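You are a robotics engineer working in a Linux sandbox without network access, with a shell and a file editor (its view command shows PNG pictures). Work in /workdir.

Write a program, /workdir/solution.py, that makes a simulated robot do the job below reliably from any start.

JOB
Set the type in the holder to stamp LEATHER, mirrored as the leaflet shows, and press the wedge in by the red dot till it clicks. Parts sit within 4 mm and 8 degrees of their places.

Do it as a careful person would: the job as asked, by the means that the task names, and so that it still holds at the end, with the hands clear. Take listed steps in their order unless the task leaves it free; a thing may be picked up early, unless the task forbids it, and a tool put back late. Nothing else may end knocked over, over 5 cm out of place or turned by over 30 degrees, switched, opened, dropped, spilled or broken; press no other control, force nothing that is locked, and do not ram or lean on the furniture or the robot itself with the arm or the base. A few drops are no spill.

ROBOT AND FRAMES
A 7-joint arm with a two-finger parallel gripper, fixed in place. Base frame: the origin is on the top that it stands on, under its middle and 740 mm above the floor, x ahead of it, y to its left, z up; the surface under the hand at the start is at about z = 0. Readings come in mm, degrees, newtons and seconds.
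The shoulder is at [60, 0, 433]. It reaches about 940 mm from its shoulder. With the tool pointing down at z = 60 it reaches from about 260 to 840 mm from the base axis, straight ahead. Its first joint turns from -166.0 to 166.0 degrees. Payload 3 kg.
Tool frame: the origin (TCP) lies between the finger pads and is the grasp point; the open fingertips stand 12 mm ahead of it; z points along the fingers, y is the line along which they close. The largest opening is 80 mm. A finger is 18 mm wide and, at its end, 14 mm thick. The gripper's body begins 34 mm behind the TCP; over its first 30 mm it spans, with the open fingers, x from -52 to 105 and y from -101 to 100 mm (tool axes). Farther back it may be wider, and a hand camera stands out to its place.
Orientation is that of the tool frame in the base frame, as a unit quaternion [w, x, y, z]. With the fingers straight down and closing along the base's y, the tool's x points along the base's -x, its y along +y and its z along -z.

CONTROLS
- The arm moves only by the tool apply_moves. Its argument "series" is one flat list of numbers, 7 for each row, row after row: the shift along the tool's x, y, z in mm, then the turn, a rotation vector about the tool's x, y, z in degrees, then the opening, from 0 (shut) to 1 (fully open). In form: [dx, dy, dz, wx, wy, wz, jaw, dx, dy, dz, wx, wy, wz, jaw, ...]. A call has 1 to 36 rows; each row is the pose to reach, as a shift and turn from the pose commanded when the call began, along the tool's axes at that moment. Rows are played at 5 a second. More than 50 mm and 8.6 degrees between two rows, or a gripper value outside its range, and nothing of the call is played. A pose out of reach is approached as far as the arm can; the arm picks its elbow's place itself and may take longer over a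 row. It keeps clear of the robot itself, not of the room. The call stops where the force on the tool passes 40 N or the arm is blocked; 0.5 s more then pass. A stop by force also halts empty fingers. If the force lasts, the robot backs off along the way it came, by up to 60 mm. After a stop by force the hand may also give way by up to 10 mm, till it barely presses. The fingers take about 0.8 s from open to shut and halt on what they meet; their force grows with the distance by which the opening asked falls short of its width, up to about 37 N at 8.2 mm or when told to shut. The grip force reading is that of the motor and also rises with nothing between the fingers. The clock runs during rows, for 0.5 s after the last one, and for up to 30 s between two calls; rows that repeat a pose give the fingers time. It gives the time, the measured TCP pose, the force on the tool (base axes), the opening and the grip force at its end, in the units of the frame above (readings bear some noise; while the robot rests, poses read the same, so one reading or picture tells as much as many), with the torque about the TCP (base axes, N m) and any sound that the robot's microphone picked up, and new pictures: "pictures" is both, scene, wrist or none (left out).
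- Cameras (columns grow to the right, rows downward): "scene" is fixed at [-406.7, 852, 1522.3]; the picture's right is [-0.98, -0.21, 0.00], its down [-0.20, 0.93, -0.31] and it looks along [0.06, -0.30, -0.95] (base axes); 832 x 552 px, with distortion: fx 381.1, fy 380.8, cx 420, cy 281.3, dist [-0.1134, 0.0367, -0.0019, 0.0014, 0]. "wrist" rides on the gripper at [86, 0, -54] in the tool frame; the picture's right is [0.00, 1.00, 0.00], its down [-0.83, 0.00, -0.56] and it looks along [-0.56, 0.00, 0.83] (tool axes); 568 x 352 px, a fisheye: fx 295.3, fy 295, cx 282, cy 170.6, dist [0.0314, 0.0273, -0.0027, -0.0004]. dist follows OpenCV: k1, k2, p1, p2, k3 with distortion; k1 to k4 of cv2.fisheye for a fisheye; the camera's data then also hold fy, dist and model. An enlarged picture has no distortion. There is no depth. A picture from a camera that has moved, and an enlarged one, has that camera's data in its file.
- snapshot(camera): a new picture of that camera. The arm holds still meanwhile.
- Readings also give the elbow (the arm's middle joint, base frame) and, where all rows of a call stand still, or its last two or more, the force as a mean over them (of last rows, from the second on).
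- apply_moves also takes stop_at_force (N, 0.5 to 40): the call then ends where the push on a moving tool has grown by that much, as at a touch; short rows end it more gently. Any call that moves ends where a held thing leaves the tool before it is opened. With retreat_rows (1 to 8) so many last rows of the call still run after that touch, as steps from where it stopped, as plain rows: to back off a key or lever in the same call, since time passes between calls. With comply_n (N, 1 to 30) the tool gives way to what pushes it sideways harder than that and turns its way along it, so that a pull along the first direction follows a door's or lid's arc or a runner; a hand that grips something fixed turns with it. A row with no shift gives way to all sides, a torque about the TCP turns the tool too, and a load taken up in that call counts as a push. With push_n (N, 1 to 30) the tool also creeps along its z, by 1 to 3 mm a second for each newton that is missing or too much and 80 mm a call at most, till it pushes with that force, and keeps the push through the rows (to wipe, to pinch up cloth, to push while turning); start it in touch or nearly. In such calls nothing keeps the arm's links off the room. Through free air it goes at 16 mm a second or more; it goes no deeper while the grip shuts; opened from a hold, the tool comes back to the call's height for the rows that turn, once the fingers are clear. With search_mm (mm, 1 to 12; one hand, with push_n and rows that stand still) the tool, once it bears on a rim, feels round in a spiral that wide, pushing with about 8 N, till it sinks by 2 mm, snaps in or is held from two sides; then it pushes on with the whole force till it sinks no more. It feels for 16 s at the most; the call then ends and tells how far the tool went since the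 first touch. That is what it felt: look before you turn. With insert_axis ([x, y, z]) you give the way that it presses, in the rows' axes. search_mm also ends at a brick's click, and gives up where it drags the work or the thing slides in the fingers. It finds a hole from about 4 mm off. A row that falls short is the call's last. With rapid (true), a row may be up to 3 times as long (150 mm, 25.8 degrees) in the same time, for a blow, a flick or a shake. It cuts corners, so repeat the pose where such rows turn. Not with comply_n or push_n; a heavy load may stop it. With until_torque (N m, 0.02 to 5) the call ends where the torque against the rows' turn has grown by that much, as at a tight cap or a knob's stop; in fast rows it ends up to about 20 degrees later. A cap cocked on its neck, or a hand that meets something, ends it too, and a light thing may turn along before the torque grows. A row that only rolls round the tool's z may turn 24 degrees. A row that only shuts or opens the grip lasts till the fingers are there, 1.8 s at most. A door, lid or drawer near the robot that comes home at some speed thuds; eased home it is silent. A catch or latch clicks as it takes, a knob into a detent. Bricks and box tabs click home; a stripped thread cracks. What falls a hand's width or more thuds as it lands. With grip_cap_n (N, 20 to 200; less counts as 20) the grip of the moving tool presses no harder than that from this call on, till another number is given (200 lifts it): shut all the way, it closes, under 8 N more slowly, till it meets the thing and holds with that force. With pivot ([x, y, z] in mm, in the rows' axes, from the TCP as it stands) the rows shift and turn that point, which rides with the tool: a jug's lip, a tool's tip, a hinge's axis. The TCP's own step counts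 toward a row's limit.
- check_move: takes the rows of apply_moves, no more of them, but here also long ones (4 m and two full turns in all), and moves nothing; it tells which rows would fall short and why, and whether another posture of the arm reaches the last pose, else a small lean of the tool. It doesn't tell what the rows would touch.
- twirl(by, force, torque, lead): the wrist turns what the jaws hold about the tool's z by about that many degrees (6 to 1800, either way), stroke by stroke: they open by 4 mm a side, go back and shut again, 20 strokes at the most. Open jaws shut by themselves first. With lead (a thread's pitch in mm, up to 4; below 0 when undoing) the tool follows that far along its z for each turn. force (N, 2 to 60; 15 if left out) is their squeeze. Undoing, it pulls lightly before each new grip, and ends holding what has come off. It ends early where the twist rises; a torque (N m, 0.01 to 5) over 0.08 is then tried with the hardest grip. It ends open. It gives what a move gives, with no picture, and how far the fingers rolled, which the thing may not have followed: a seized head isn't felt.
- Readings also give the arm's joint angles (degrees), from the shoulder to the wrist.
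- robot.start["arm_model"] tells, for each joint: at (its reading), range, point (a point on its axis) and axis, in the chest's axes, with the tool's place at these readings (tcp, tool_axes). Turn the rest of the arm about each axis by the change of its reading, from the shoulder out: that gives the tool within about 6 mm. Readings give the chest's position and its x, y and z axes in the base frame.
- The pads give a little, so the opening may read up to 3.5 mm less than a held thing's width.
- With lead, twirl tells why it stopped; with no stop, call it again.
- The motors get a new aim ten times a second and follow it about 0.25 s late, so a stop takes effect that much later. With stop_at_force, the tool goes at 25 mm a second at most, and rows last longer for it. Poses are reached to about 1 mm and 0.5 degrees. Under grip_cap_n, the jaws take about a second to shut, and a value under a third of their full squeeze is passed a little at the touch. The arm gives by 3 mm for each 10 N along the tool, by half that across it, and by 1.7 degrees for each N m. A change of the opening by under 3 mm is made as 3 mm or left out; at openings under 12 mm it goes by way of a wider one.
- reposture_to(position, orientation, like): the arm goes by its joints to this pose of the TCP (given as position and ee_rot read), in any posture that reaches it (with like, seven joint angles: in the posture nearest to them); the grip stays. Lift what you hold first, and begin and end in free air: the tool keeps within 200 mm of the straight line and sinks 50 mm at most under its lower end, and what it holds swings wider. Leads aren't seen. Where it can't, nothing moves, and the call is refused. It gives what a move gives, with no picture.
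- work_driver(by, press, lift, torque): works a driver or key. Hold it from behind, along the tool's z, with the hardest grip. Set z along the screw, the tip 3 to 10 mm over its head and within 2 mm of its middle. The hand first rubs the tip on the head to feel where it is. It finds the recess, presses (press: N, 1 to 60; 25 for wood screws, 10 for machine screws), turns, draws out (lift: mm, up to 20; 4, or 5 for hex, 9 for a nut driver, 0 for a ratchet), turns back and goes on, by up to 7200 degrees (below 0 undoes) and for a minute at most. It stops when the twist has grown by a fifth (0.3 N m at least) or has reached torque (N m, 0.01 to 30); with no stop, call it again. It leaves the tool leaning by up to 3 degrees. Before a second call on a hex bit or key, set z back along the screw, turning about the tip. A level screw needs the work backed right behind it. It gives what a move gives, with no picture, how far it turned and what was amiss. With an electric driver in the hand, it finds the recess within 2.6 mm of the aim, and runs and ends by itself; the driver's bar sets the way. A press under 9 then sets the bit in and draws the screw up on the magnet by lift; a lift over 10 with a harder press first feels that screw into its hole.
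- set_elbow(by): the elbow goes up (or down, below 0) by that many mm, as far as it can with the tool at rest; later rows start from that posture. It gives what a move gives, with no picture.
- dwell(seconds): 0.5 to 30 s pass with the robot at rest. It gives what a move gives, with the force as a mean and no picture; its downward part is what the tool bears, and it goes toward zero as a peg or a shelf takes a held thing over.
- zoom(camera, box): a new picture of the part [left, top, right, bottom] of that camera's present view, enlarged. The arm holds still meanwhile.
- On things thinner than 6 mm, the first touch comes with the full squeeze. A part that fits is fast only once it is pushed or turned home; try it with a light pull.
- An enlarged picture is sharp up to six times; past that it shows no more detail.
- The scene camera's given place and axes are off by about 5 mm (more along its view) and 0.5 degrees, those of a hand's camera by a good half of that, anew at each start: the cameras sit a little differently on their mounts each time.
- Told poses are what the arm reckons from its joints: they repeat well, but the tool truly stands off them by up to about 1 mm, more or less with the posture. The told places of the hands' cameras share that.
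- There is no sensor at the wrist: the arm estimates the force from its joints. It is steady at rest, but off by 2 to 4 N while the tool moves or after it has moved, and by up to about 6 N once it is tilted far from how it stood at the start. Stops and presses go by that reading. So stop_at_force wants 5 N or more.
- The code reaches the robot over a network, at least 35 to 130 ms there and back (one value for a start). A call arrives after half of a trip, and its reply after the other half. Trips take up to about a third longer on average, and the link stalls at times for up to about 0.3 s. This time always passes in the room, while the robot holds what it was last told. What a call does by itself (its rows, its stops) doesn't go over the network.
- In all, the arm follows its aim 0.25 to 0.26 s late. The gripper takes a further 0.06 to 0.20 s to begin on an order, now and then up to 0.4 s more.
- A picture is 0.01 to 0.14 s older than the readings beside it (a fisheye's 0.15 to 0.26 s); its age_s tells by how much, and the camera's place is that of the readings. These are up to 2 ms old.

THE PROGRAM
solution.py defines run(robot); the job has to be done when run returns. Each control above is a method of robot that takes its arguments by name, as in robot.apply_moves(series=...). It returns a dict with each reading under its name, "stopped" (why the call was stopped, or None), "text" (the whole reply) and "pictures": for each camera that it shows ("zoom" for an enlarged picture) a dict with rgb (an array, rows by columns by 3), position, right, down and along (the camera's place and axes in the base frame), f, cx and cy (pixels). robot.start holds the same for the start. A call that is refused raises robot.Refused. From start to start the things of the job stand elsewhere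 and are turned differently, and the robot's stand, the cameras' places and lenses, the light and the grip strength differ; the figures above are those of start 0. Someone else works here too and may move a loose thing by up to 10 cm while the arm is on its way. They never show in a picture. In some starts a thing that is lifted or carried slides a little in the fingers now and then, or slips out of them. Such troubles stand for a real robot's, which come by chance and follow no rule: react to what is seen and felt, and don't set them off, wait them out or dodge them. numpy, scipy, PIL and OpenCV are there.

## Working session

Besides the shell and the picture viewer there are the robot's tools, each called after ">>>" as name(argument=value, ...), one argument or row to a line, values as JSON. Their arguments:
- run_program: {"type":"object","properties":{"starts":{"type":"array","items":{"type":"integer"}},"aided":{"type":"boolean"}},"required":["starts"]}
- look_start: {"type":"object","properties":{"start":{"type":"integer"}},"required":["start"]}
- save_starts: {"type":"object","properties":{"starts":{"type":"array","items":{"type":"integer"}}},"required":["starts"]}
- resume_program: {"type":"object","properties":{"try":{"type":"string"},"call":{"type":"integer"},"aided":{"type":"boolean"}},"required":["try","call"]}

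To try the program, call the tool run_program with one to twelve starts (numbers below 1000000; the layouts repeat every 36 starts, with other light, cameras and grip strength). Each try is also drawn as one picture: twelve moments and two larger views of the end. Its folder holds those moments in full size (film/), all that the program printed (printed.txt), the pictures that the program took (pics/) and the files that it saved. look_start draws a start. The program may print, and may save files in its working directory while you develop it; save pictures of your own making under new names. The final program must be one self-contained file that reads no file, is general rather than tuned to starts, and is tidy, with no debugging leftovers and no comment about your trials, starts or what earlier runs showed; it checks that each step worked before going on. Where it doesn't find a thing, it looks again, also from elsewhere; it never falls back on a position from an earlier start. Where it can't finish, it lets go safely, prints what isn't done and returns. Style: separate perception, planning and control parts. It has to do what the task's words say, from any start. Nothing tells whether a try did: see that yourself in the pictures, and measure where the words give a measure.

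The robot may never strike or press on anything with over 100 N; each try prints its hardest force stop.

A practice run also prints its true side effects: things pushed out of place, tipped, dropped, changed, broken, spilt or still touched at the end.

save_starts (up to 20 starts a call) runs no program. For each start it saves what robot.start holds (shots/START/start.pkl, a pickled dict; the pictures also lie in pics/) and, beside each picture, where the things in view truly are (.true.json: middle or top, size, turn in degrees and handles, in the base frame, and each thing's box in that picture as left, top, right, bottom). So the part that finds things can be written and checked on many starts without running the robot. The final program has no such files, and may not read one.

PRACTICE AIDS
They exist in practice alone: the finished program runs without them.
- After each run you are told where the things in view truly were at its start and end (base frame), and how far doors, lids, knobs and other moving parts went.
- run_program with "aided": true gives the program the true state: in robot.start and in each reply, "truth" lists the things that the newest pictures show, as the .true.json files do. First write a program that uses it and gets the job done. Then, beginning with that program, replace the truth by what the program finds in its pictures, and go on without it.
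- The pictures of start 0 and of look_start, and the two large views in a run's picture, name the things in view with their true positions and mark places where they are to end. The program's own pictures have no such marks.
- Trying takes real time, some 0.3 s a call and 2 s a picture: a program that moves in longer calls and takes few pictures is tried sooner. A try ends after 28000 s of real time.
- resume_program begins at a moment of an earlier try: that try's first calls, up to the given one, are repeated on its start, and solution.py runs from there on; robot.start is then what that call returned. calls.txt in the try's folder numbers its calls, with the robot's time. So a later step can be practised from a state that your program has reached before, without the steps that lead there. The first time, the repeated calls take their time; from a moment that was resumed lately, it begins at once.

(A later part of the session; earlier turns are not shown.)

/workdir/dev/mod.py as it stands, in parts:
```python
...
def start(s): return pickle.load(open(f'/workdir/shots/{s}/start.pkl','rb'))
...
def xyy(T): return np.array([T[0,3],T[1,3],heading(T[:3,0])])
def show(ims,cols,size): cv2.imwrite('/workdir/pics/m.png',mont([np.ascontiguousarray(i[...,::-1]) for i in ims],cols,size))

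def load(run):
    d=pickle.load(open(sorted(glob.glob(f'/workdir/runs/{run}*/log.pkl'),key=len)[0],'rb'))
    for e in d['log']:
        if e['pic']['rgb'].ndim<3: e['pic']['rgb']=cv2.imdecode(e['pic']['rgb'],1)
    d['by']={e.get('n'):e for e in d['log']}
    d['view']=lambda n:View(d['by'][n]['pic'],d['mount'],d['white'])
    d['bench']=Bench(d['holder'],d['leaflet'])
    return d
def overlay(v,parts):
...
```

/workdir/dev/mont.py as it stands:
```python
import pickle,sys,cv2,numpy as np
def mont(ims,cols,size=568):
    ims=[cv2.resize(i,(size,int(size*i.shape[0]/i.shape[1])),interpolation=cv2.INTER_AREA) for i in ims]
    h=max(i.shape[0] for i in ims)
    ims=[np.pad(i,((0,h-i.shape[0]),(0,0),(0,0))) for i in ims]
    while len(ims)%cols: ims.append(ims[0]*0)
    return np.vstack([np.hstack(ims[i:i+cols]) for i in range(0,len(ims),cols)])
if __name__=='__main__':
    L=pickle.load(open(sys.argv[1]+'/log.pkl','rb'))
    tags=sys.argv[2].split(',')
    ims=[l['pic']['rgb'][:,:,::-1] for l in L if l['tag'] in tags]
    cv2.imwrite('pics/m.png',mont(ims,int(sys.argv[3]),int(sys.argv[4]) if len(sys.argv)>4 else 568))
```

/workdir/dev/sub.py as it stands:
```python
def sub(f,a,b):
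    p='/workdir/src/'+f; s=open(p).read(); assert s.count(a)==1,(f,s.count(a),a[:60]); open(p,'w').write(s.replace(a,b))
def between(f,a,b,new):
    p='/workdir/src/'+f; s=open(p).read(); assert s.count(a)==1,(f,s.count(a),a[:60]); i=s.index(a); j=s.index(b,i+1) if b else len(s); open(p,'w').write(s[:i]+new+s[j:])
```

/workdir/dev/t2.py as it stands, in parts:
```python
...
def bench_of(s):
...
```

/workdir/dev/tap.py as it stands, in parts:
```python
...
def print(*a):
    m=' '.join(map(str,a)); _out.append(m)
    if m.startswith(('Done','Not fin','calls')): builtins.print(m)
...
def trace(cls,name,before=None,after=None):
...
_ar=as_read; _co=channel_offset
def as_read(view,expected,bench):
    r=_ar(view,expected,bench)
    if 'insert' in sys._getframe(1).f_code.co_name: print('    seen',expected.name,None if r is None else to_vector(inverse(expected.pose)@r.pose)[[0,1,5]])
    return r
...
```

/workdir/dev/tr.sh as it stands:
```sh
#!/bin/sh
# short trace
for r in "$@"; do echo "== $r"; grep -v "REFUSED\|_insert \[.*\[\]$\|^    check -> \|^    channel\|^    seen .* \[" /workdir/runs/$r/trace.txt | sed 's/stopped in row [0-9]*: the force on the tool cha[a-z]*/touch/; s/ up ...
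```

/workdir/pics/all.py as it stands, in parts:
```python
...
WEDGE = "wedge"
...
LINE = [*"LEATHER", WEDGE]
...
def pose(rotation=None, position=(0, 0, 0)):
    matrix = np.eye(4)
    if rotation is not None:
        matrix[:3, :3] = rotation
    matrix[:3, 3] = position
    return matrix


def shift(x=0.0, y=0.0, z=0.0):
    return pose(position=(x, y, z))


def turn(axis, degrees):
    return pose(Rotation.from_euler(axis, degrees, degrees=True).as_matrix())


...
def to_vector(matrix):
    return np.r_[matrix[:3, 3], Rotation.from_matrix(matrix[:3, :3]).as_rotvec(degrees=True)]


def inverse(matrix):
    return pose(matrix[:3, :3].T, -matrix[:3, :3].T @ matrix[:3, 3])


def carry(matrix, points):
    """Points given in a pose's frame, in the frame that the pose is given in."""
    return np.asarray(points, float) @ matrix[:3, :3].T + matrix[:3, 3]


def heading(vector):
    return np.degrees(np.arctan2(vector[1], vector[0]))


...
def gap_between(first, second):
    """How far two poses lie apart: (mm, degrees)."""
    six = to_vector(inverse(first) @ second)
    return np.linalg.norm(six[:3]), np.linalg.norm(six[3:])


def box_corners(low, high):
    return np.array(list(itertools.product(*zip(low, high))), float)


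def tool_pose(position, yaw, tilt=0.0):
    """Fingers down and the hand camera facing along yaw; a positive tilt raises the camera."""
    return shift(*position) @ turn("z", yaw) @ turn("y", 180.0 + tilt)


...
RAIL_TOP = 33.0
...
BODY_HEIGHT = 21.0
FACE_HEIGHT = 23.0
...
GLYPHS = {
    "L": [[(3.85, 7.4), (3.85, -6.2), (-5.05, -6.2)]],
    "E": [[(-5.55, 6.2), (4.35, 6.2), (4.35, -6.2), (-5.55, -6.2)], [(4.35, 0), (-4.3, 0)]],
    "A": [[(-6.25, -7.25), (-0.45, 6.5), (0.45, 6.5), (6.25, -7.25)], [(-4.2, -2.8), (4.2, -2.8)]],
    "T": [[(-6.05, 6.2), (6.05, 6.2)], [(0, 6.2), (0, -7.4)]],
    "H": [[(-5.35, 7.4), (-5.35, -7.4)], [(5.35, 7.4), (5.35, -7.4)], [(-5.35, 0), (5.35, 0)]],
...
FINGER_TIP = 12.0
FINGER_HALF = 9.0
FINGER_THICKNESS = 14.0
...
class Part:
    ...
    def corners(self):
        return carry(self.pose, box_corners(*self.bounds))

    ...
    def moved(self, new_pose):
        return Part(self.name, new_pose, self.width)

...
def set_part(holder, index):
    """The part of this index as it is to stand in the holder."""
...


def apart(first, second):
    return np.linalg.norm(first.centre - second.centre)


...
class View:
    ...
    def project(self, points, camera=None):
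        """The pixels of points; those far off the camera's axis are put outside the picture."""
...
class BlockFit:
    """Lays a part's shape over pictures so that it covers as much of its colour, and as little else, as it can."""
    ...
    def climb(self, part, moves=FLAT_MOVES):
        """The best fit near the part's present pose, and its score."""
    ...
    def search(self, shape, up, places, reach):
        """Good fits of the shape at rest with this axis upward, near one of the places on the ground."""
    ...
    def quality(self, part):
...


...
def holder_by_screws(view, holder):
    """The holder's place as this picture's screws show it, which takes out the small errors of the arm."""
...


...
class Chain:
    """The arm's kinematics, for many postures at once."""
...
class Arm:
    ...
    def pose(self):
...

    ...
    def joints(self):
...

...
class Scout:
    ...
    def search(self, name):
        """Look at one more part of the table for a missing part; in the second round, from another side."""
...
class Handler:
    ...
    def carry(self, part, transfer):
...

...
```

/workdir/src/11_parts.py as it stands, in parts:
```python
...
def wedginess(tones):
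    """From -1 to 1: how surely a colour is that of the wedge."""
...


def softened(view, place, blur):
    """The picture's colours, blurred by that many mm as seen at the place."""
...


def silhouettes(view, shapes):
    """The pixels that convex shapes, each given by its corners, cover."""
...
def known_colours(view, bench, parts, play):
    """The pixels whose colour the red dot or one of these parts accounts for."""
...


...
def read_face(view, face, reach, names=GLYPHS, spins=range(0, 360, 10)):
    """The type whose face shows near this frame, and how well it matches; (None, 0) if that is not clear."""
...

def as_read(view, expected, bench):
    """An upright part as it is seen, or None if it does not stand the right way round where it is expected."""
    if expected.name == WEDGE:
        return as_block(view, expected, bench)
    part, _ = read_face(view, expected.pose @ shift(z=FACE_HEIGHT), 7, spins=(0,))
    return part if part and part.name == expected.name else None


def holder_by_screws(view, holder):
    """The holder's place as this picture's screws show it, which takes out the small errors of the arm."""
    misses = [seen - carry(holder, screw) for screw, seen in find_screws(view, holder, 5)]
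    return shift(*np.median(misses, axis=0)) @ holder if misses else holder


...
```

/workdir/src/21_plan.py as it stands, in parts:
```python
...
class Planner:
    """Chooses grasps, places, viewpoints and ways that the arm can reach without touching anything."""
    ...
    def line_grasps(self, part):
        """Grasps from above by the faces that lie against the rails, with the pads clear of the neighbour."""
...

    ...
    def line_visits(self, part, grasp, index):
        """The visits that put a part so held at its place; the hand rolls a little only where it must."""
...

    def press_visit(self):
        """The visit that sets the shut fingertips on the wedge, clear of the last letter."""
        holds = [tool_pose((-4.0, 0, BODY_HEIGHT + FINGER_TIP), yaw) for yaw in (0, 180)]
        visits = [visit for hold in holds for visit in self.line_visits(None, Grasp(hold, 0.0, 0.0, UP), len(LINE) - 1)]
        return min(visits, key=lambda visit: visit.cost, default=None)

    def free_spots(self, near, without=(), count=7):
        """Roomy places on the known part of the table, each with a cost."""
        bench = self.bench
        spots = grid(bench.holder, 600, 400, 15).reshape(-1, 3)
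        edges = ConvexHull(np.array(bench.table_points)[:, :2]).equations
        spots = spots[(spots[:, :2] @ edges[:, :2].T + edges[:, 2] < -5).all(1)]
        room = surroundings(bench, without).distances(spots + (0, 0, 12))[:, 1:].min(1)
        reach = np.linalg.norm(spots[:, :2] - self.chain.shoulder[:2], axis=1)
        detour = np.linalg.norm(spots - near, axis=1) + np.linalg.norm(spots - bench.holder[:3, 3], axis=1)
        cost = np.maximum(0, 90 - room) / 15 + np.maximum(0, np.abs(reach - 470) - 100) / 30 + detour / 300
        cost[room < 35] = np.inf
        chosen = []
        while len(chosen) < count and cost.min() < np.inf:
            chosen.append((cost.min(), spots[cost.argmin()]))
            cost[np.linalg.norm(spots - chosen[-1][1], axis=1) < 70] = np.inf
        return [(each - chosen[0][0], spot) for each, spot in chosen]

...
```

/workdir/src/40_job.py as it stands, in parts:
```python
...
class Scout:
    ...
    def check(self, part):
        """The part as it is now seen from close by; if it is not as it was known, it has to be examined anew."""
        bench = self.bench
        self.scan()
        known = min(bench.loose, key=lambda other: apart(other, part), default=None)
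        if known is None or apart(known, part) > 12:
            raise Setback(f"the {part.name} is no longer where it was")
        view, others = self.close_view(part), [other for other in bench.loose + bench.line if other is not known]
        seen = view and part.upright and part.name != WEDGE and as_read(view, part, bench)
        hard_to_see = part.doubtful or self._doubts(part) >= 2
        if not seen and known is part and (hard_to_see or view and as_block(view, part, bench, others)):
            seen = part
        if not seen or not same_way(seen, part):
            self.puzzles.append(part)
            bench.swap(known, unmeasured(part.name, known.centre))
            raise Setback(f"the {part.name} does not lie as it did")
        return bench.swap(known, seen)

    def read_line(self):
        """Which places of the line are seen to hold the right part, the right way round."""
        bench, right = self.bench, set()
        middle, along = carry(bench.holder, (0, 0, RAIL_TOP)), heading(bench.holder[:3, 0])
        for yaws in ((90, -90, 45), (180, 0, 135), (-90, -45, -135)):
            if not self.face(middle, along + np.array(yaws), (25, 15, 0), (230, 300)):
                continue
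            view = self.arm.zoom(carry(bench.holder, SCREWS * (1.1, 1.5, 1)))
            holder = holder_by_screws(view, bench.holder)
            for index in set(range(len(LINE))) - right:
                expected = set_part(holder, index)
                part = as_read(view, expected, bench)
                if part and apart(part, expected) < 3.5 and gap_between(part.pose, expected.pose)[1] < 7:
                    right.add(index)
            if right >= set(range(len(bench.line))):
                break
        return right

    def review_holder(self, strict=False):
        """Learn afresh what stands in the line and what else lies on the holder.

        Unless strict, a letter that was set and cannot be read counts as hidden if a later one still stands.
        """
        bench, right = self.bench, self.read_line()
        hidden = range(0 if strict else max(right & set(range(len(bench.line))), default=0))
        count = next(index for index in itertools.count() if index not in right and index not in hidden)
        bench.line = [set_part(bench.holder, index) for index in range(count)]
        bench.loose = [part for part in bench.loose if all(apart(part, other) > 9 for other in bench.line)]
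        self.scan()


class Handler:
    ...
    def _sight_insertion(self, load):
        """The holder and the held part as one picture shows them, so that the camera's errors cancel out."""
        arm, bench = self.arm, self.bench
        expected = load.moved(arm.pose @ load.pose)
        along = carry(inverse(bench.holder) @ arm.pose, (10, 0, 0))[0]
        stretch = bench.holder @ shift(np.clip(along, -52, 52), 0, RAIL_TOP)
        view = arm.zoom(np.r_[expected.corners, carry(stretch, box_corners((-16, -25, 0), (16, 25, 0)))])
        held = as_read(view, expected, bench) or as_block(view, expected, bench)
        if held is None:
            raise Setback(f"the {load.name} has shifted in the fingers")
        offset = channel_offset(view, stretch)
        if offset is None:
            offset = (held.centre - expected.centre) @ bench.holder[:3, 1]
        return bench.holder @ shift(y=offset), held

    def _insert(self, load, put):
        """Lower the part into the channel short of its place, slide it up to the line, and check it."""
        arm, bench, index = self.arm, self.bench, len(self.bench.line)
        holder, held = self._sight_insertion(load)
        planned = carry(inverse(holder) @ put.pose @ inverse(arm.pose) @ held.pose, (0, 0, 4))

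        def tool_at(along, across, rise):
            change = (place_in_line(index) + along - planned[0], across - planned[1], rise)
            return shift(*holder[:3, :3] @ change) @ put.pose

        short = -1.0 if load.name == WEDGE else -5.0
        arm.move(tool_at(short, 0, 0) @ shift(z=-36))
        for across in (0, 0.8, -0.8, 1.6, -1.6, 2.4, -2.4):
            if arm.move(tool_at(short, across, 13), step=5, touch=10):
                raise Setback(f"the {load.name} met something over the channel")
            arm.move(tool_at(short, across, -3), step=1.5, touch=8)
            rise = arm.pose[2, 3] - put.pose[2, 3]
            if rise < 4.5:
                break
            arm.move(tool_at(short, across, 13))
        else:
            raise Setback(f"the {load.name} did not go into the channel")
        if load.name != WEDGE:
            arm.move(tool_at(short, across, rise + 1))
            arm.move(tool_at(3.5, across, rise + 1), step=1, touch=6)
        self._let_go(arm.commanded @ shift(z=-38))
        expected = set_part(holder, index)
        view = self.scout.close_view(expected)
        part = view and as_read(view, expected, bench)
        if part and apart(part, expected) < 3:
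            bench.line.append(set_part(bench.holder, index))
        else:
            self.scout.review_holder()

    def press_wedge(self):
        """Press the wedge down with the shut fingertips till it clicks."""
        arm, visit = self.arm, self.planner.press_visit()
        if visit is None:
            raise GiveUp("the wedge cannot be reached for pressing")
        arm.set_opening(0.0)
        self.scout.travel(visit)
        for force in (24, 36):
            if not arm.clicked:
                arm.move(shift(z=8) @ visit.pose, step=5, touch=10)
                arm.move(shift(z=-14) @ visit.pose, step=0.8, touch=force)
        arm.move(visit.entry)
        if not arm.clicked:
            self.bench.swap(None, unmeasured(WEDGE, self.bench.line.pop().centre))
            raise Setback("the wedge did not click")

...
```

```bash
cd /workdir; W=170 dev/tr.sh 028_start116 | grep -v "scan ->" ; grep -n "40 N\|passed" runs/028_start116/trace.txt | cut -c1-300
```

```text
== 028_start116
 calibrate -> holder [ 510. -161.4] -44.7 leaflet [632.9 88.1] -32 mount [ 0.7 -1.3 2.7 -0.3 -0.2 -0. ] t=45
#24 t=45 look_over [282.7 21.2 0. ]
#31 t=49 look_over [ 488.9 -182.7 0. ]
#39 t=53 look_over [ 695.2 -386.6 0. ]
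#43 t=58 carry L[465 16 12] yaw-165 table tilt -0->-0 cost 9.2 to [573.2 -76.1 16.1]
 #55 t=79 _set_down [-15.2 104.9 16.2] F [0.1 0.3 1.6] w 20.8 touch []
#57 t=82 carry L[573 -76 11] yaw-120 LINE tilt -0->-0 cost 1.9 to [ 545.6 -196.5 46.5]
Trying again: the L does not lie as it did.
#62 t=85 examine unrea[573 -76 11]?
 examine -> +L[573 -76 12] yaw-144 -L
#70 t=92 carry L[573 -76 12] yaw-144 LINE tilt -0->-0 cost 2.1 to [ 545.6 -196.5 46.5]
#90 t=121 carry E[ 667 -197 12] yaw137 LINE tilt -0->-0 cost 2.8 to [ 536.7 -187.7 46.5]
#111 t=150 carry A[ 697 -305 12] yaw41 LINE tilt -0->-0 cost 1.9 to [ 527.1 -178.2 46.5]
#133 t=179 carry T[ 413 -184 12] yaw-87 LINE tilt -0->-0 cost 1.4 to [ 515.4 -166.6 46.5]
#154 t=207 carry H[ 606 -470 12] yaw-48 LINE tilt -0->-0 cost 1.6 to [ 505. -156.4 46.5]
#176 t=235 carry E[438 -40 12] yaw60 LINE tilt -0->-0 cost 1.9 to [ 494. -145.5 46.5]
#197 t=263 carry R[260 112 12] yaw37 LINE tilt -0->-0 cost 4.2 to [ 484.4 -136. 46.5]
 read_line -> [0, 1, 2, 3, 4, 5, 6] of 7
#222 t=299 examine wedge[ 668 -464 10]?
 examine -> +wedge[ 667 -464 8] up[1 0 0] yaw103 -wedge
#239 t=337 carry wedge[ 667 -464 8] up[1 0 0] yaw103 table tilt 49->-35 cost 5.3 to [ 551.5 -369.8 20.4]
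 #253 t=366 _set_down [ 176.5 -119.2 21. ] F [-0.4 -0.6 1.9] w 17.3 touch []
#255 t=369 examine wedge[ 544 -363 11]?
 examine -> +wedge[ 546 -364 10] yaw139 -wedge
#262 t=378 carry wedge[ 546 -364 10] yaw139 LINE tilt -0->-0 cost 1.3 to [ 473.8 -125.5 46.5]
 seen wedge None
 read_line -> [0, 1, 2, 3, 4, 5, 6, 7] of 7
#286 t=408 press_wedge 
 #287 t=411 press_wedge [ 0.2 18.7 175. ] F [-1.4 1.4 0.4] w 0.0 []
 #289 t=415 press_wedge [-53.6 -0.3 65.4] F [-1.2 -0.6 1.5] w 0.0 []
 #290 t=419 press_wedge [-53.1 -0.1 57.8] F [-0.4 -0.3 1.9] w 0.0 touch ['heard: snap']
 #291 t=420 press_wedge [-53.8 -0.1 94.8] F [-1.1 0. 0.3] w 0.0 []
 read_line -> [0, 1, 2, 3, 4, 5, 6, 7] of 8
Done: the line is set for LEATHER, mirrored, and the wedge has clicked.
calls 294 pics 78 t 423.8 cpu 40 setbacks 1 slips 0 refusals 0
```

```bash
cd /workdir/dev; cat > t27.py <<'E'
from mod import *
import re
runs=sys.argv[1:]
for run in runs:
    d=load(run); b=d['bench']; b.line=[set_part(b.holder,i) for i in range(7)]
    tr=open(f'/workdir/runs/{run}/trace.txt').read()
    m=re.search(r'#(\d+) t=\d+ carry wedge.*LINE',tr)
    if not m: continue
    n0=int(m.group(1))
    for e in d['log']:
        if e['n']>n0 and e['cam']=='zoom' and (e['tag'].endswith('_insert') or e['tag'].endswith('read_line')):
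            v=d['view'](e['n']); H=holder_by_screws(v,b.holder) if 'read_line' in e['tag'] else b.holder
            ex=set_part(H,7); out=[]
            for others in ((),b.line):
                f=BlockFit([v],ex.centre,True,b,others); s,p=f.climb(ex); out.append('q %.2f %s'%(f.quality(p),to_vector(inverse(ex.pose)@p.pose)[[0,1,5]].round(1)))
            s2,p2=f.climb(p,f.ALL_MOVES)
            print(run[-3:],e['n'],e['tag'][-9:],*out,'| s %.0f gain %.0f'%(s,s2-s),to_vector(inverse(ex.pose)@p2.pose).round(0),'q %.2f'%f.quality(p2))
E
python3 t27.py $(ls ../runs | grep ^028) 027_start100 027_start101 027_start102 027_start104
```

```text
108 373 r/_insert q -0.03 [-3.3 -0.8  2.6] q 0.19 [-1.2  0.  17.6] | s 62 gain 14 [-2.  0.  2.  4.  2.  5.] q 0.21
108 376 read_line q 0.74 [-3.  -0.2  1. ] q 0.74 [-3.  -0.2  1. ] | s 286 gain 26 [-5. -1.  3. -2. 11.  1.] q 0.88
108 433 read_line q -0.99 [ 2.1 -1.5 -1. ] q -0.99 [ 1.5 -1.5 -1. ] | s -334 gain 36 [ 1.  2.  0.  8.  2. -1.] q -0.99
108 437 read_line q -0.99 [ 1.2 -1.5 -6. ] q -0.99 [ 1.5 -2.1 -1. ] | s -332 gain 36 [ 1.  2.  0.  8.  2. -1.] q -0.99
108 471 r/_insert q 0.96 [-0.4 -0.6  1. ] q 0.48 [-0.9 -0.6 -1. ] | s 214 gain 6 [-0. -0. -1.  2.  3.  1.] q 0.46
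108 520 read_line q -1.00 [16.7 -2.1  0.8] q -0.99 [ 1.5 -2.1 -1. ] | s -333 gain 35 [ 1.  2.  0.  8.  2. -1.] q -1.00
108 524 read_line q -1.00 [16.7 -2.1  0.8] q -1.00 [ 1.5 -2.1 -1. ] | s -334 gain 36 [ 1.  2.  0.  8.  2. -1.] q -1.00
108 551 r/_insert q 0.85 [-0.8  1.5  6. ] q 0.42 [-2.9  1.5  6. ] | s 181 gain 21 [ -2.  -1.   1. -12.   6.  12.] q 0.46
108 587 read_line q 0.73 [-3.   1.5  1. ] q 0.72 [-3.   1.5  1. ] | s 281 gain 96 [ -4.  -3.   3. -30.   3.  -0.] q 0.80
108 599 read_line q 0.73 [-3.   1.5  1. ] q 0.73 [-3.   1.5  1. ] | s 283 gain 94 [ -3.  -2.   3. -29.   2.  -0.] q 0.81
108 648 read_line q 0.74 [-3.   1.5  1. ] q 0.73 [-3.   1.5  1. ] | s 284 gain 93 [ -3.  -3.   3. -30.   2.  -0.] q 0.80
108 652 read_line q 0.74 [-3.   1.5  1. ] q 0.73 [-3.   1.5  1. ] | s 285 gain 93 [ -3.  -3.   3. -30.   2.  -0.] q 0.80
108 708 read_line q -1.00 [ 2.6 -1.5 -6. ] q -0.99 [ 1.5 -2.1 -1. ] | s -334 gain 36 [ 1.  2.  0.  8.  2. -1.] q -0.99
108 712 read_line q -1.00 [16.7 -2.1  0.8] q -1.00 [ 1.5 -2.1 -1. ] | s -334 gain 36 [ 1.  2.  0.  8.  2. -1.] q -1.00
108 742 r/_insert q 0.87 [1.8 1.5 6. ] q 0.39 [-2.7  1.5  6. ] | s 171 gain 23 [ -2.  -0.   0. -10.   1.  12.] q 0.45
108 753 read_line q 0.73 [-2.7  0.   2. ] q 0.73 [-2.7  0.   2. ] | s 282 gain 29 [-5. -1.  3. -2. 11.  2.] q 0.88
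112 279 r/_insert q 0.95 [0.  0.2 5. ] q 0.41 [-0.9  0.4  7.6] | s 183 gain 11 [ 0.  2. -1.  5. -1.  5.] q 0.43
112 287 read_line q 0.78 [-2.7  0.3  0. ] q 0.78 [-2.7  0.3  0. ] | s 297 gain 9 [-3. -1. -1. -6.  0.  0.] q 0.77
113 481 r/_insert q -0.10 [-3.  -0.6 -4.8] q 0.14 [-3.  -0.6 -4.8] | s 45 gain 7 [-2. -1. -1. -0. -4. -5.] q 0.16
113 484 read_line q 0.80 [-3.3  0.6  0. ] q 0.80 [-3.3  0.6 -0. ] | s 308 gain 14 [-3. -1. -1. -6. -0. -0.] q 0.78
113 493 read_line q 0.79 [-3.   0.3  1. ] q 0.79 [-3.   0.3  1. ] | s 304 gain 23 [-5. -0.  2. -2. 10. -0.] q 0.91
114 427 r/_insert q 0.95 [0. 0. 6.] q 0.41 [ -1.8   0.  -14.4] | s 189 gain 8 [-1. -1. -1. -6.  0. -7.] q 0.43
114 435 read_line q 0.76 [-2.7  0.3  2.4] q 0.76 [-2.7  0.3  2.4] | s 294 gain 29 [-5. -0.  2. -2. 11.  1.] q 0.92
115 293 r/_insert q 0.96 [0.7 0.2 5. ] q 0.39 [-0.2  0.2  7.4] | s 177 gain 13 [ 1.  2. -0.  7. -1.  3.] q 0.41
115 301 read_line q 0.78 [-2.9  0.5  3.4] q 0.78 [-2.9  0.5  3.4] | s 301 gain 25 [-5. -0.  1. -3.  8.  1.] q 0.89
116 282 r/_insert q -0.08 [-3.9  0.4  2. ] q 0.09 [-3.4  0.4  0. ] | s 31 gain 1 [-3.  0.  0.  0.  0.  0.] q 0.09
116 285 read_line q 0.78 [-3.4  0.4  2. ] q 0.78 [-3.4  0.4  2. ] | s 301 gain 24 [-5. -0.  2. -3.  9.  1.] q 0.89
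116 294 read_line q 0.76 [-2.8  0.2  1.4] q 0.76 [-2.8  0.2  1.4] | s 296 gain 30 [-5. -0.  1. -3. 10.  1.] q 0.90
117 306 r/_insert q -0.16 [-3.8 -0.5 -2.6] q 0.04 [-1.2 -0.9 -1. ] | s 11 gain 6 [-1. -1.  1. -2. -1. -1.] q 0.05
117 309 read_line q 0.76 [-3.5  0.4  2.8] q 0.76 [-3.5  0.4  2.8] | s 298 gain 31 [-6. -1.  1. -4. 10.  1.] q 0.89
117 318 read_line q 0.75 [-4.   0.2  3.8] q 0.75 [-4.   0.2  3.8] | s 293 gain 31 [-6. -0.  1. -2. 11.  0.] q 0.90
117 321 read_line q 0.97 [-2.4 -0.3 -1. ] q 0.97 [-2.4 -0.3 -1. ] | s 295 gain 34 [-2. -2.  0. -9. -1.  0.] q 0.93
118 297 r/_insert q 0.95 [-0.2  0.4  6. ] q 0.43 [-0.9  0.6  7.2] | s 191 gain 7 [-0.  2. -1.  4. -0.  7.] q 0.44
118 305 read_line q 0.77 [-2.7  0.3  2.4] q 0.77 [-2.7  0.3  2.4] | s 293 gain 27 [-5. -1.  3. -4. 10.  3.] q 0.88
119 249 r/_insert q 0.96 [ 0.   0.3 -7. ] q 0.40 [ -1.5   0.  -13. ] | s 182 gain 9 [ 0. -1. -0. -5. -9. -7.] q 0.43
119 257 read_line q 0.74 [-2.7  0.   1.4] q 0.74 [-2.7  0.3  1.4] | s 289 gain 30 [-5. -1.  2. -2. 11.  1.] q 0.88
120 343 r/_insert q -0.13 [-3.1  0.2  1. ] q 0.06 [-1.9  0.2 -1. ] | s 18 gain 7 [-4.  0.  0. -0.  7. -1.] q 0.08
120 346 read_line q 0.78 [-2.9  0.5  3.4] q 0.78 [-2.9  0.5  3.4] | s 301 gain 27 [-4.  0. -1. -3.  6.  0.] q 0.87
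120 355 read_line q 0.76 [-2.8  0.2  1.4] q 0.76 [-2.8  0.2  1.4] | s 296 gain 29 [-5. -0. -0. -3.  7. -1.] q 0.87
121 354 r/_insert q 0.96 [-0.4  0.4 -7. ] q 0.45 [ -2.1   0.  -11. ] | s 200 gain 5 [ -1.   0.  -1.   0.   0. -15.] q 0.46
121 362 read_line q 0.75 [-2.9  0.5  3.4] q 0.75 [-2.9  0.5  3.4] | s 291 gain 29 [-5. -0.  2. -2. 11.  1.] q 0.90
100 297 r/_insert q 0.94 [-0.3  0.3  8.4] q 0.43 [-1.5  0.3 13. ] | s 188 gain 6 [-1.  0. -1.  1. -0. 14.] q 0.43
100 305 read_line q 0.70 [-2.6  0.6  1.4] q 0.70 [-2.6  0.6  1.4] | s 274 gain 30 [-6.  0.  3.  0. 12.  1.] q 0.89
101 250 r/_insert q -0.16 [-3.8 -0.5 -2.6] q 0.03 [-1.3 -0.7  0. ] | s 10 gain 4 [-1. -1.  2. -1.  0.  0.] q 0.04
101 253 read_line q 0.77 [-3.4  0.5  1. ] q 0.77 [-3.4  0.5  1. ] | s 299 gain 28 [-6. -0.  3. -3. 10.  0.] q 0.90
101 262 read_line q 0.74 [-2.8  0.2  2.4] q 0.74 [-2.8  0.2  2.4] | s 290 gain 17 [-4. -1.  0. -3.  4.  2.] q 0.79
102 428 r/_insert q 0.95 [ 0.  -0.2  7.4] q 0.42 [-1.5 -0.  12. ] | s 188 gain 5 [-1. -0. -1.  0.  0. 14.] q 0.44
102 436 read_line q 0.75 [-2.8  0.2  1.4] q 0.75 [-2.8  0.2  1.4] | s 293 gain 29 [-5. -1.  2. -2. 11.  1.] q 0.90
104 290 r/_insert q -0.12 [-3.  -0.9 -4.8] q 0.13 [-1.7 -0.6 -5.8] | s 41 gain 1 [-2. -1.  1.  0.  0. -6.] q 0.13
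104 293 read_line q 0.79 [-3.   0.3  1. ] q 0.79 [-3.   0.3  1. ] | s 303 gain 20 [-5. -0.  2. -2.  8. -0.] q 0.89
104 302 read_line q 0.77 [-2.8  0.3  1.4] q 0.77 [-2.8  0.3  1.4] | s 296 gain 25 [-5. -0.  2. -2.  9.  0.] q 0.90
```

```bash
cd /workdir/dev; cat > t28.py <<'E'
from mod import *
ims=[]
for run,n in (('028_start114',435),('028_start117',309),('028_start117',321),('028_start116',282),('028_start114',427),('028_start108',587)):
    d=load(run); b=d['bench']; b.line=[set_part(b.holder,i) for i in range(7)]
    e=d['by'][n]; v=d['view'](n); H=holder_by_screws(v,b.holder) if 'read_line' in e['tag'] else b.holder
    ex=set_part(H,7); f=BlockFit([v],ex.centre,True,b,()); s,p=f.climb(ex)
    im=overlay(v,[ex,p]); c=v.project(ex.centre).astype(int); r=int(np.ptp(v.project(ex.corners),axis=0).max()*0.9)
    ims.append(im[max(0,c[1]-r):c[1]+r,max(0,c[0]-r):c[0]+r]); print(carry(inverse(H),v.eye))
show(ims,3,500)
E
python3 t28.py
```

```text
[ -0.47 -38.79 266.96]
[ -0.66 -38.8  255.42]
[-38.45   0.75 255.62]
[ 33.56  -0.49 136.93]
[-145.63   -0.    144.47]
[  1.87 -35.51 259.  ]
```

View /workdir/pics/m.png

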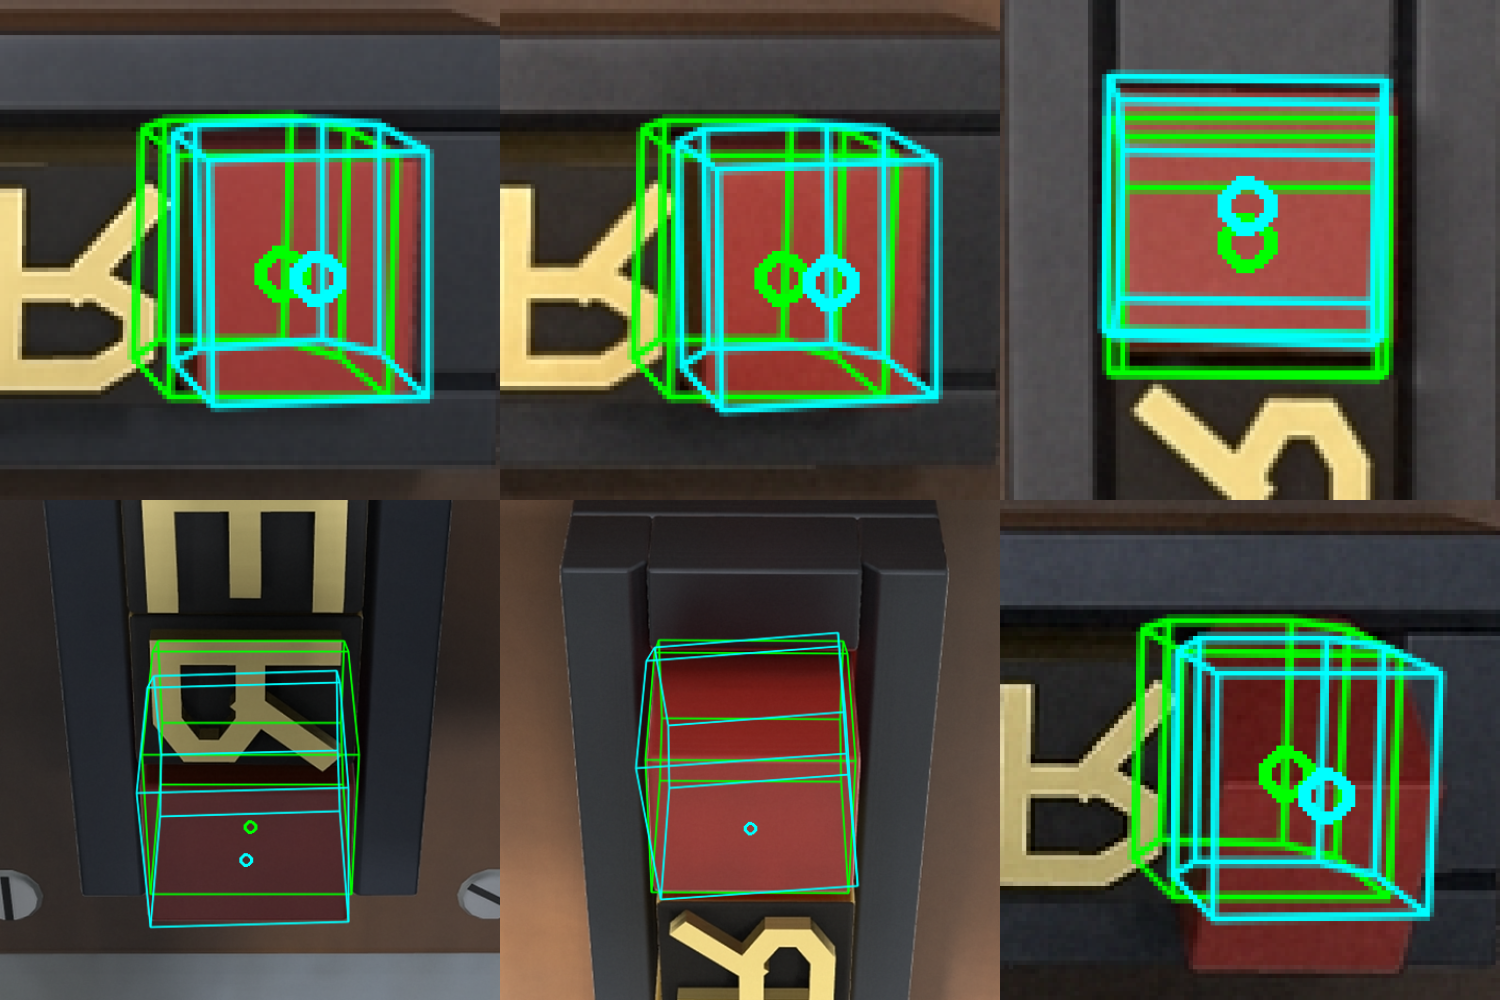

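```bash
cd /workdir/dev; cat > e1.py <<'E'
from sub import *
P='/workdir/src/11_parts.py'; J='/workdir/src/40_job.py'; L='/workdir/src/21_plan.py'
between(P,'def as_read(view, expected, bench):','def holder_by_screws','''def as_read(view, expected):
    """An upright type as it is read, or None if it does not stand the right way round where it is expected."""
    if expected.name not in GLYPHS:
        return None
    part, _ = read_face(view, expected.pose @ shift(z=FACE_HEIGHT), 7, spins=(0,))
    return part if part and part.name == expected.name else None


def stands_in_line(view, expected, bench, play):
    """Whether a type reads right at its place in the line; or the wedge fills its place and juts out nowhere."""
    if expected.name != WEDGE:
        part = as_read(view, expected)
        return bool(part) and apart(part, expected) < play and gap_between(part.pose, expected.pose)[1] < 7
    wedge, red = expected.moved(expected.pose @ shift(-1.5)), wedginess(softened(view, expected.centre, 0.25)) > 0
    top = silhouettes(view, [carry(wedge.pose, box_corners((-5, -6.5, BODY_HEIGHT), (5, 6.5, BODY_HEIGHT)))])
    beside = known_colours(view, bench, [wedge], 9.0) & ~known_colours(view, bench, [wedge], 2.0)
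    return (red & top).sum() > 0.8 * top.sum() and (red & beside).sum() < 0.1 * top.sum()


''')
sub(J,'seen = view and part.upright and part.name != WEDGE and as_read(view, part, bench)','seen = view and part.upright and as_read(view, part)')
between(J,'            for index in set(range(len(LINE))) - right:','            if right >=','''            right |= {index for index in set(range(len(LINE))) - right
                      if stands_in_line(view, set_part(holder, index), bench, 3.5)}
''')
sub(J,'''        Unless strict, a letter that was set and cannot be read counts as hidden if a later one still stands.
        """
        bench, right = self.bench, self.read_line()
''','''        Unless strict, a letter that was set and cannot be read counts as hidden if a later one still stands.
        A wedge that has failed to click does not count till it has been set anew.
        """
        bench = self.bench
        right = {index for index in self.read_line() if index < max(len(bench.line), LINE.index(WEDGE))}
''')
sub(J,'as_read(view, expected, bench) or as_block','as_read(view, expected) or as_block')
sub(J,'@ held.pose, (0, 0, 4))','@ held.pose, (0, 0, 1))')
sub(J,'''        short = -1.0 if load.name == WEDGE else -5.0
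''','''        short = -1.0 if load.name == WEDGE else -5.0
        highest_edge = load.moved(put.pose @ load.pose).corners[::2, 2].max()
''')
sub(J,'if rise < 4.5:','if rise < min(4.5, RAIL_TOP - 1.5 - highest_edge):')
between(J,'''        part = view and as_read(view, expected, bench)''','    def press_wedge','''        bench.line.append(set_part(bench.holder, index))
        if not (view and stands_in_line(view, expected, bench, 3.0)):
            self.scout.review_holder()

''')
between(L,'    def press_visit(self):','    def free_spots','''    def press_visit(self):
        """The visit that sets the shut fingertips on the wedge, clear of the last letter.

        A hand that has to lean presses with its lower edge on the wedge's middle, so as not to cock it.
        """
        top = set_part(self.bench.holder, LINE.index(WEDGE)).pose @ shift(-4, 0, BODY_HEIGHT)
        choices = list(itertools.product(range(-24, 25, 4), (0, 180)))
        poses = [top @ turn("x", roll) @ tool_pose((0, np.sign(roll) * (FINGER_THICKNESS - 2), FINGER_TIP), yaw)
                 for roll, yaw in choices]
        visits = self.visits(poses, [each @ shift(z=-38) for each in poses], 0.0, self.bench.line)
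        ranked = [(visit.cost + abs(roll) / 4, visit) for (roll, _), visit in zip(choices, visits) if visit]
        return min(ranked, key=lambda pair: pair[0], default=(0, None))[1]

''')
E
python3 e1.py; cat > t27.py <<'E'
from mod import *
import re
for run in sys.argv[1:]:
    d=load(run); b=d['bench']; b.line=[set_part(b.holder,i) for i in range(7)]
    tr=open(f'/workdir/runs/{run}/trace.txt').read()
    m=re.search(r'#(\d+) t=\d+ carry wedge.*LINE',tr)
    if not m: continue
    n0=int(m.group(1)); out=[]
    for e in d['log']:
        if e['n']>n0 and e['cam']=='zoom' and (e['tag'].endswith('_insert') or e['tag'].endswith('read_line')):
            view=v=d['view'](e['n']); H=holder_by_screws(v,b.holder) if 'read_line' in e['tag'] else b.holder
            expected=set_part(H,7); bench=b
            wedge, red = expected.moved(expected.pose @ shift(-1.5)), wedginess(softened(view, expected.centre, 0.25)) > 0
            top = silhouettes(view, [carry(wedge.pose, box_corners((-5, -6.5, BODY_HEIGHT), (5, 6.5, BODY_HEIGHT)))])
            beside = known_colours(view, bench, [wedge], 9.0) & ~known_colours(view, bench, [wedge], 2.0)
            out.append('%d%s %.2f/%.2f'%(e['n'],e['tag'][-1],(red&top).sum()/top.sum(),(red&beside).sum()/top.sum()))
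    print(run,*out,sep='  ')
    if '108' in run:
        pl=Planner(Chain(start(0)),b); b.table_points=list(carry(b.holder,[(x,y,0) for x in(-290,290) for y in (-30,30)]))+list(carry(b.leaflet,[(-210,0,0),(210,0,0)]))
        v=pl.press_visit(); print(to_vector(inverse(b.holder)@v.pose),v.cost,v.joints,np.degrees(np.arccos(-v.pose[2,2])))
E
python3 t27.py $(ls ../runs | grep ^02[78])
```

```text
027_start100  297t 1.00/0.00  305e 1.00/0.00
027_start101  250t 1.00/0.00  253e 1.00/0.00  262e 1.00/0.00
027_start102  428t 1.00/0.00  436e 1.00/0.00
027_start104  290t 1.00/0.00  293e 1.00/0.00  302e 1.00/0.00
027_start105  292t 1.00/0.00  300e 1.00/0.00
027_start106  330t 1.00/0.00  333e 1.00/0.00  342e 1.00/0.00
027_start107  297t 1.00/0.00  300e 1.00/0.00  309e 1.00/0.00  312e 1.00/0.00  316e 1.00/0.00
027_start109  288t 1.00/0.00  291e 1.00/0.00  300e 1.00/0.00
027_start110  286t 1.00/0.00  294e 1.00/0.00
027_start111  318e 0.00/0.00  322e 0.00/0.00  376t 1.00/0.00  384e 1.00/0.00
028_start108  373t 1.00/0.00  376e 1.00/0.00  433e 0.00/0.00  437e 0.00/0.00  471t 1.00/0.00  520e 0.00/0.00  524e 0.00/0.00  551t 0.96/0.60  587e 1.00/0.38  599e 1.00/0.39  648e 1.00/0.35  652e 1.00/0.35  708e 0.00/0.00  712e 0.00/0.00  742t 0.94/0.37  753e 1.00/0.00
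[-53.5    5.73  60.5  170.    -0.    -0.  ] 6.860170807583851 [  21.49   19.47   15.24  169.     72.74    0.9  -126.64] 9.999999999999975
028_start112  279t 1.00/0.00  287e 1.00/0.00
028_start113  481t 1.00/0.00  484e 1.00/0.00  493e 1.00/0.00
028_start114  427t 1.00/0.00  435e 1.00/0.00
028_start115  293t 1.00/0.00  301e 1.00/0.00
028_start116  282t 1.00/0.00  285e 1.00/0.00  294e 1.00/0.00
028_start117  306t 1.00/0.00  309e 1.00/0.00  318e 1.00/0.00  321e 1.00/0.00
028_start118  297t 1.00/0.00  305e 1.00/0.01
028_start119  249t 1.00/0.00  257e 1.00/0.00
028_start120  343t 1.00/0.00  346e 1.00/0.00  355e 1.00/0.00
028_start121  354t 1.00/0.00  362e 1.00/0.00Traceback (most recent call last):
  File "/workdir/dev/e1.py", line 3, in <module>
    between(P,'def as_read(view, expected, bench):','def holder_by_screws','''def as_read(view, expected):
    ~~~~~~~^^^^^^^^^^^^^^^^^^^^^^^^^^^^^^^^^^^^^^^^^^^^^^^^^^^^^^^^^^^^^^^^^^^^^^^^^^^^^^^^^^^^^^^^^^^^^^^
        """An upright type as it is read, or None if it does not stand the right way round where it is expected."""
        ^^^^^^^^^^^^^^^^^^^^^^^^^^^^^^^^^^^^^^^^^^^^^^^^^^^^^^^^^^^^^^^^^^^^^^^^^^^^^^^^^^^^^^^^^^^^^^^^^^^^^^^^^^^
    ...<16 lines>...
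    
    
    ''')
    ^^^^
  File "/workdir/dev/sub.py", line 4, in between
    p='/workdir/src/'+f; s=open(p).read(); assert s.count(a)==1,(f,s.count(a),a[:60]); i=s.index(a); j=s.index(b,i+1) if b else len(s); open(p,'w').write(s[:i]+new+s[j:])
                           ~~~~^^^
FileNotFoundError: [Errno 2] No such file or directory: '/workdir/src//workdir/src/11_parts.py'
```

```bash
cd /workdir/dev; sed -i "s#^P=.*#P='11_parts.py'; J='40_job.py'; L='21_plan.py'#" e1.py; python3 e1.py; python3 t27.py 028_start108 | tail -1; sed -i 's/^def as_read(view,expected,bench):/def as_read(view,expected):/; s/r=_ar(view,expected,bench)/r=_ar(view,expected)/' tap.py; cat t24.py; cat t2.py | head -40
```

```text
[-53.5   -6.08  60.84  -0.   176.07 -37.42] 1.2972879881894859 [ 13.67  17.12   7.34 169.    20.99  17.65  89.7 ] 23.999999999999975
from mod import *
d=load('027_start103'); b=Bench(d['holder'],d['leaflet']); b.line=[set_part(b.holder,i) for i in range(7)]
def up(n,x,y,yaw): return Part(n,flat_pose(x,y,yaw),WIDTHS[n])
b.loose=[up('F',225,-75,-3),up('P',657,-6,5),up('K',727,-77,-6)]
E=Part(WEDGE,np.eye(4),16).resting(AXES[0],794,157,0)
E=E.resting(AXES[0],794,157,85-heading(E.pose[:3,2])); print(heading(E.pose[:3,2]))
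b.loose.append(E)
b.table_points=[*carry(b.holder,box_corners((-290,-30,0),(290,30,0))),*carry(b.leaflet,[(-210,0,0),(210,0,0)]),*[p.centre for p in b.loose],(894,-62,12),(417,-196,12),(209,-150,12)]
pl=Planner(Chain(start(31)),b)
def blame(T,w,without):
    around=surroundings(b,without); out=[]
    for k,(c,h) in enumerate(zip(around.centres,around.halves)):
        one=copy.copy(around); one.axes,one.centres,one.halves,one.margins=around.axes[k:k+1],around.centres[k:k+1],around.halves[k:k+1],around.margins[k:k+1]
        r=one.clearance(hand_shape(w),T[None])[0]
        if r<0: out.append((k,round(r)))
    return out
if __name__=='__main__':
    print(carry(inverse(b.leaflet),E.centre))
    G=pl.tight_grasps(E); print(len(G))
    for g in G[::max(1,len(G)//25)]:
        T=E.pose@g.approach; print('tilt %.0f'%np.degrees(np.arctan2(T[2,0],-T[2,2])),'yaw %.0f'%heading(-T[:3,0]),T[:3,3],round(g.cost,1),blame(T,g.width+6,[E]),blame(pl.entry_over(T),g.width+6,[E]),len(pl.picks([E],[g],E)[0]))
    t0=time.time(); t=pl.transfer(E,7); print(t and (t.cost,t.put.pose[:3,3]),time.time()-t0)
from mod import *
import stats
R=pickle.load(open('/workdir/dev/holders.pkl','rb'))
def bench_of(s):
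    T=things(s); P=[t for t in T if 'leaflet' not in t['name']]
    g=lambda n:np.array([t['centre'][:2] for t in T if n in t['name']]).mean(0)
    mid=(g(' l ')+g(' r ')+g(' a ')+g(' h '))/4
    c=min([q for q in R[s][0]+R[s][1]],key=lambda q:np.hypot(q[1]-mid[0],q[2]-mid[1])-q[0]*300)
    yaw=round(c[3]/45)*45
    H=flat_pose(c[1],c[2],yaw)
    if carry(inverse(H),(*g(' a '),0))[0]<0: H=H@turn('z',180)
    if s==0: H=flat_pose(245.8,23.5,-90)
    if s==1: H=flat_pose(438.1,-91.4,-45)
    b=Bench(H)
    lf=[t for t in T if 'leaf' in t['name']]
    b.leaflet=flat_pose(*lf[0]['centre'][:2],lf[0]['yaw'])@shift(0,-96.5) if lf else H@shift(0,290-96.5)
    for t in P:
        n=WEDGE if 'wedge' in t['name'] else t['name'].split()[1].upper()
        if n==WEDGE: p=flat_pose(*t['centre'][:2],t['yaw'],8)@turn('y',-90)@shift(z=-10.5)
        else: p=flat_pose(*t['centre'][:2],t['yaw'])
        b.loose.append(Part(n,p,WIDTHS[n]))
    b.table_points=[p.centre for p in b.loose]+list(carry(H,box_corners((-290,-30,0),(290,30,0))))+list(carry(b.leaflet,[(-210,0,0),(210,0,0)]))
    return b
def simulate(s,b=None):
    b=b or bench_of(s); st=start(s); pl=Planner(Chain(st),b)
    v=pl.viewpoint(b.holder[:3,3],np.array(st['joint angles']),[xyy(b.holder)[2]+k for k in (90,0,180,-90)],(0,15,30),(250,))
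    q=v.joints; out=[]; t0=time.time(); tmax=rmax=0
    for i,n in enumerate(LINE):
        c=[p for p in b.loose if p.name==n]
        if not c: out.append(n+'?'); b.line.append(Part(n,b.holder@shift(place_in_line(i),0,24),WIDTHS[n])); continue
        p=c[0]; txt=n[0]+':'
        for k in range(5):
            t=time.time(); tr=pl.transfer(p,i); tmax=max(tmax,time.time()-t)
            if tr is None: txt+='FAIL'; b.loose.remove(p); break
            t=time.time(); r1=pl.route(q,tr.pick,tr.opening); rmax=max(rmax,time.time()-t)
            b.loose.remove(p); load=p.moved(inverse(tr.grasp.hold))
            t=time.time(); r2=pl.route(tr.pick.joints,tr.put,tr.grasp.width,load); rmax=max(rmax,time.time()-t); q=tr.put.joints
            tl=np.degrees(np.arctan2(tr.pick.pose[2,0],-tr.pick.pose[2,2]))
            txt+=f"{'I' if tr.into_line else 's'}({tl:.0f}|{tr.pick.cost:.1f},{tr.put.cost:.1f}"+''.join('' if r==[] else ' NOROUTE' if r is None else f' v{len(r)}' for r in (r1,r2))+')'
            if len(sys.argv)==2: print(n,tr.pick.joints.round(),tr.put.joints.round(),tr.put.pose[:3,2],tr.put.pose[:3,3])
```

```bash
cd /workdir/dev; cat > e2.py <<'E'
from sub import *
L='21_plan.py'
between(L,'        top = set_part(self.bench.holder, LINE.index(WEDGE))','    def free_spots','''        top = set_part(self.bench.holder, LINE.index(WEDGE)).pose @ shift(z=BODY_HEIGHT)
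        poses, costs = [], []
        for roll, yaw in itertools.product(range(-24, 25, 4), range(0, 360, 90)):
            along, across = np.roll((FINGER_HALF, FINGER_THICKNESS), yaw // 90)
            poses.append(top @ turn("x", roll) @ tool_pose((5 - along, np.sign(roll) * (across - 2), FINGER_TIP), yaw))
            costs.append(abs(roll) / 4 + along / 5)
        visits = self.visits(poses, [each @ shift(z=-38) for each in poses], 0.0, self.bench.line)
        ranked = [(visit.cost + cost, visit) for cost, visit in zip(costs, visits) if visit]
        return min(ranked, key=lambda pair: pair[0], default=(0, None))[1]

''')
E
python3 e2.py; cat > t29.py <<'E'
import sys; sys.argv=sys.argv[:1]
exec(open('t2.py').read().split('def simulate')[0])
for s in range(36):
    b=bench_of(s); b.loose=[p for p in b.loose if p.name not in LINE]; b.line=[set_part(b.holder,i) for i in range(8)]
    pl=Planner(Chain(start(s)),b); v=pl.press_visit(); T=inverse(b.holder)@v.pose
    L=set_part(b.holder,0); rolls=[]
    for i in (0,3,7):
        p=set_part(b.holder,i); vs=[x for g in pl.line_grasps(p) for x in pl.line_visits(p,g,i)]; x=min(vs,key=lambda x:x.cost); rolls.append(round(np.degrees(np.arccos(min(1,-x.pose[2,2])))))
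    print(s,xyy(b.holder).round(),T[:3,3],'yaw %.0f tilt %.0f cost %.1f'%(heading(-T[:3,0]),np.degrees(np.arccos(min(1,-T[2,2]))),v.cost),v.joints.round(),rolls)
E
python3 t29.py
```

```text
Traceback (most recent call last):
  File "/workdir/dev/t29.py", line 2, in <module>
    exec(open('t2.py').read().split('def simulate')[0])
    ~~~~^^^^^^^^^^^^^^^^^^^^^^^^^^^^^^^^^^^^^^^^^^^^^^^
  File "<string>", line 2, in <module>
  File "/workdir/dev/stats.py", line 3, in <module>
    R=pickle.load(open('dev/holders.pkl','rb'))
                  ~~~~^^^^^^^^^^^^^^^^^^^^^^^^
FileNotFoundError: [Errno 2] No such file or directory: 'dev/holders.pkl'
```

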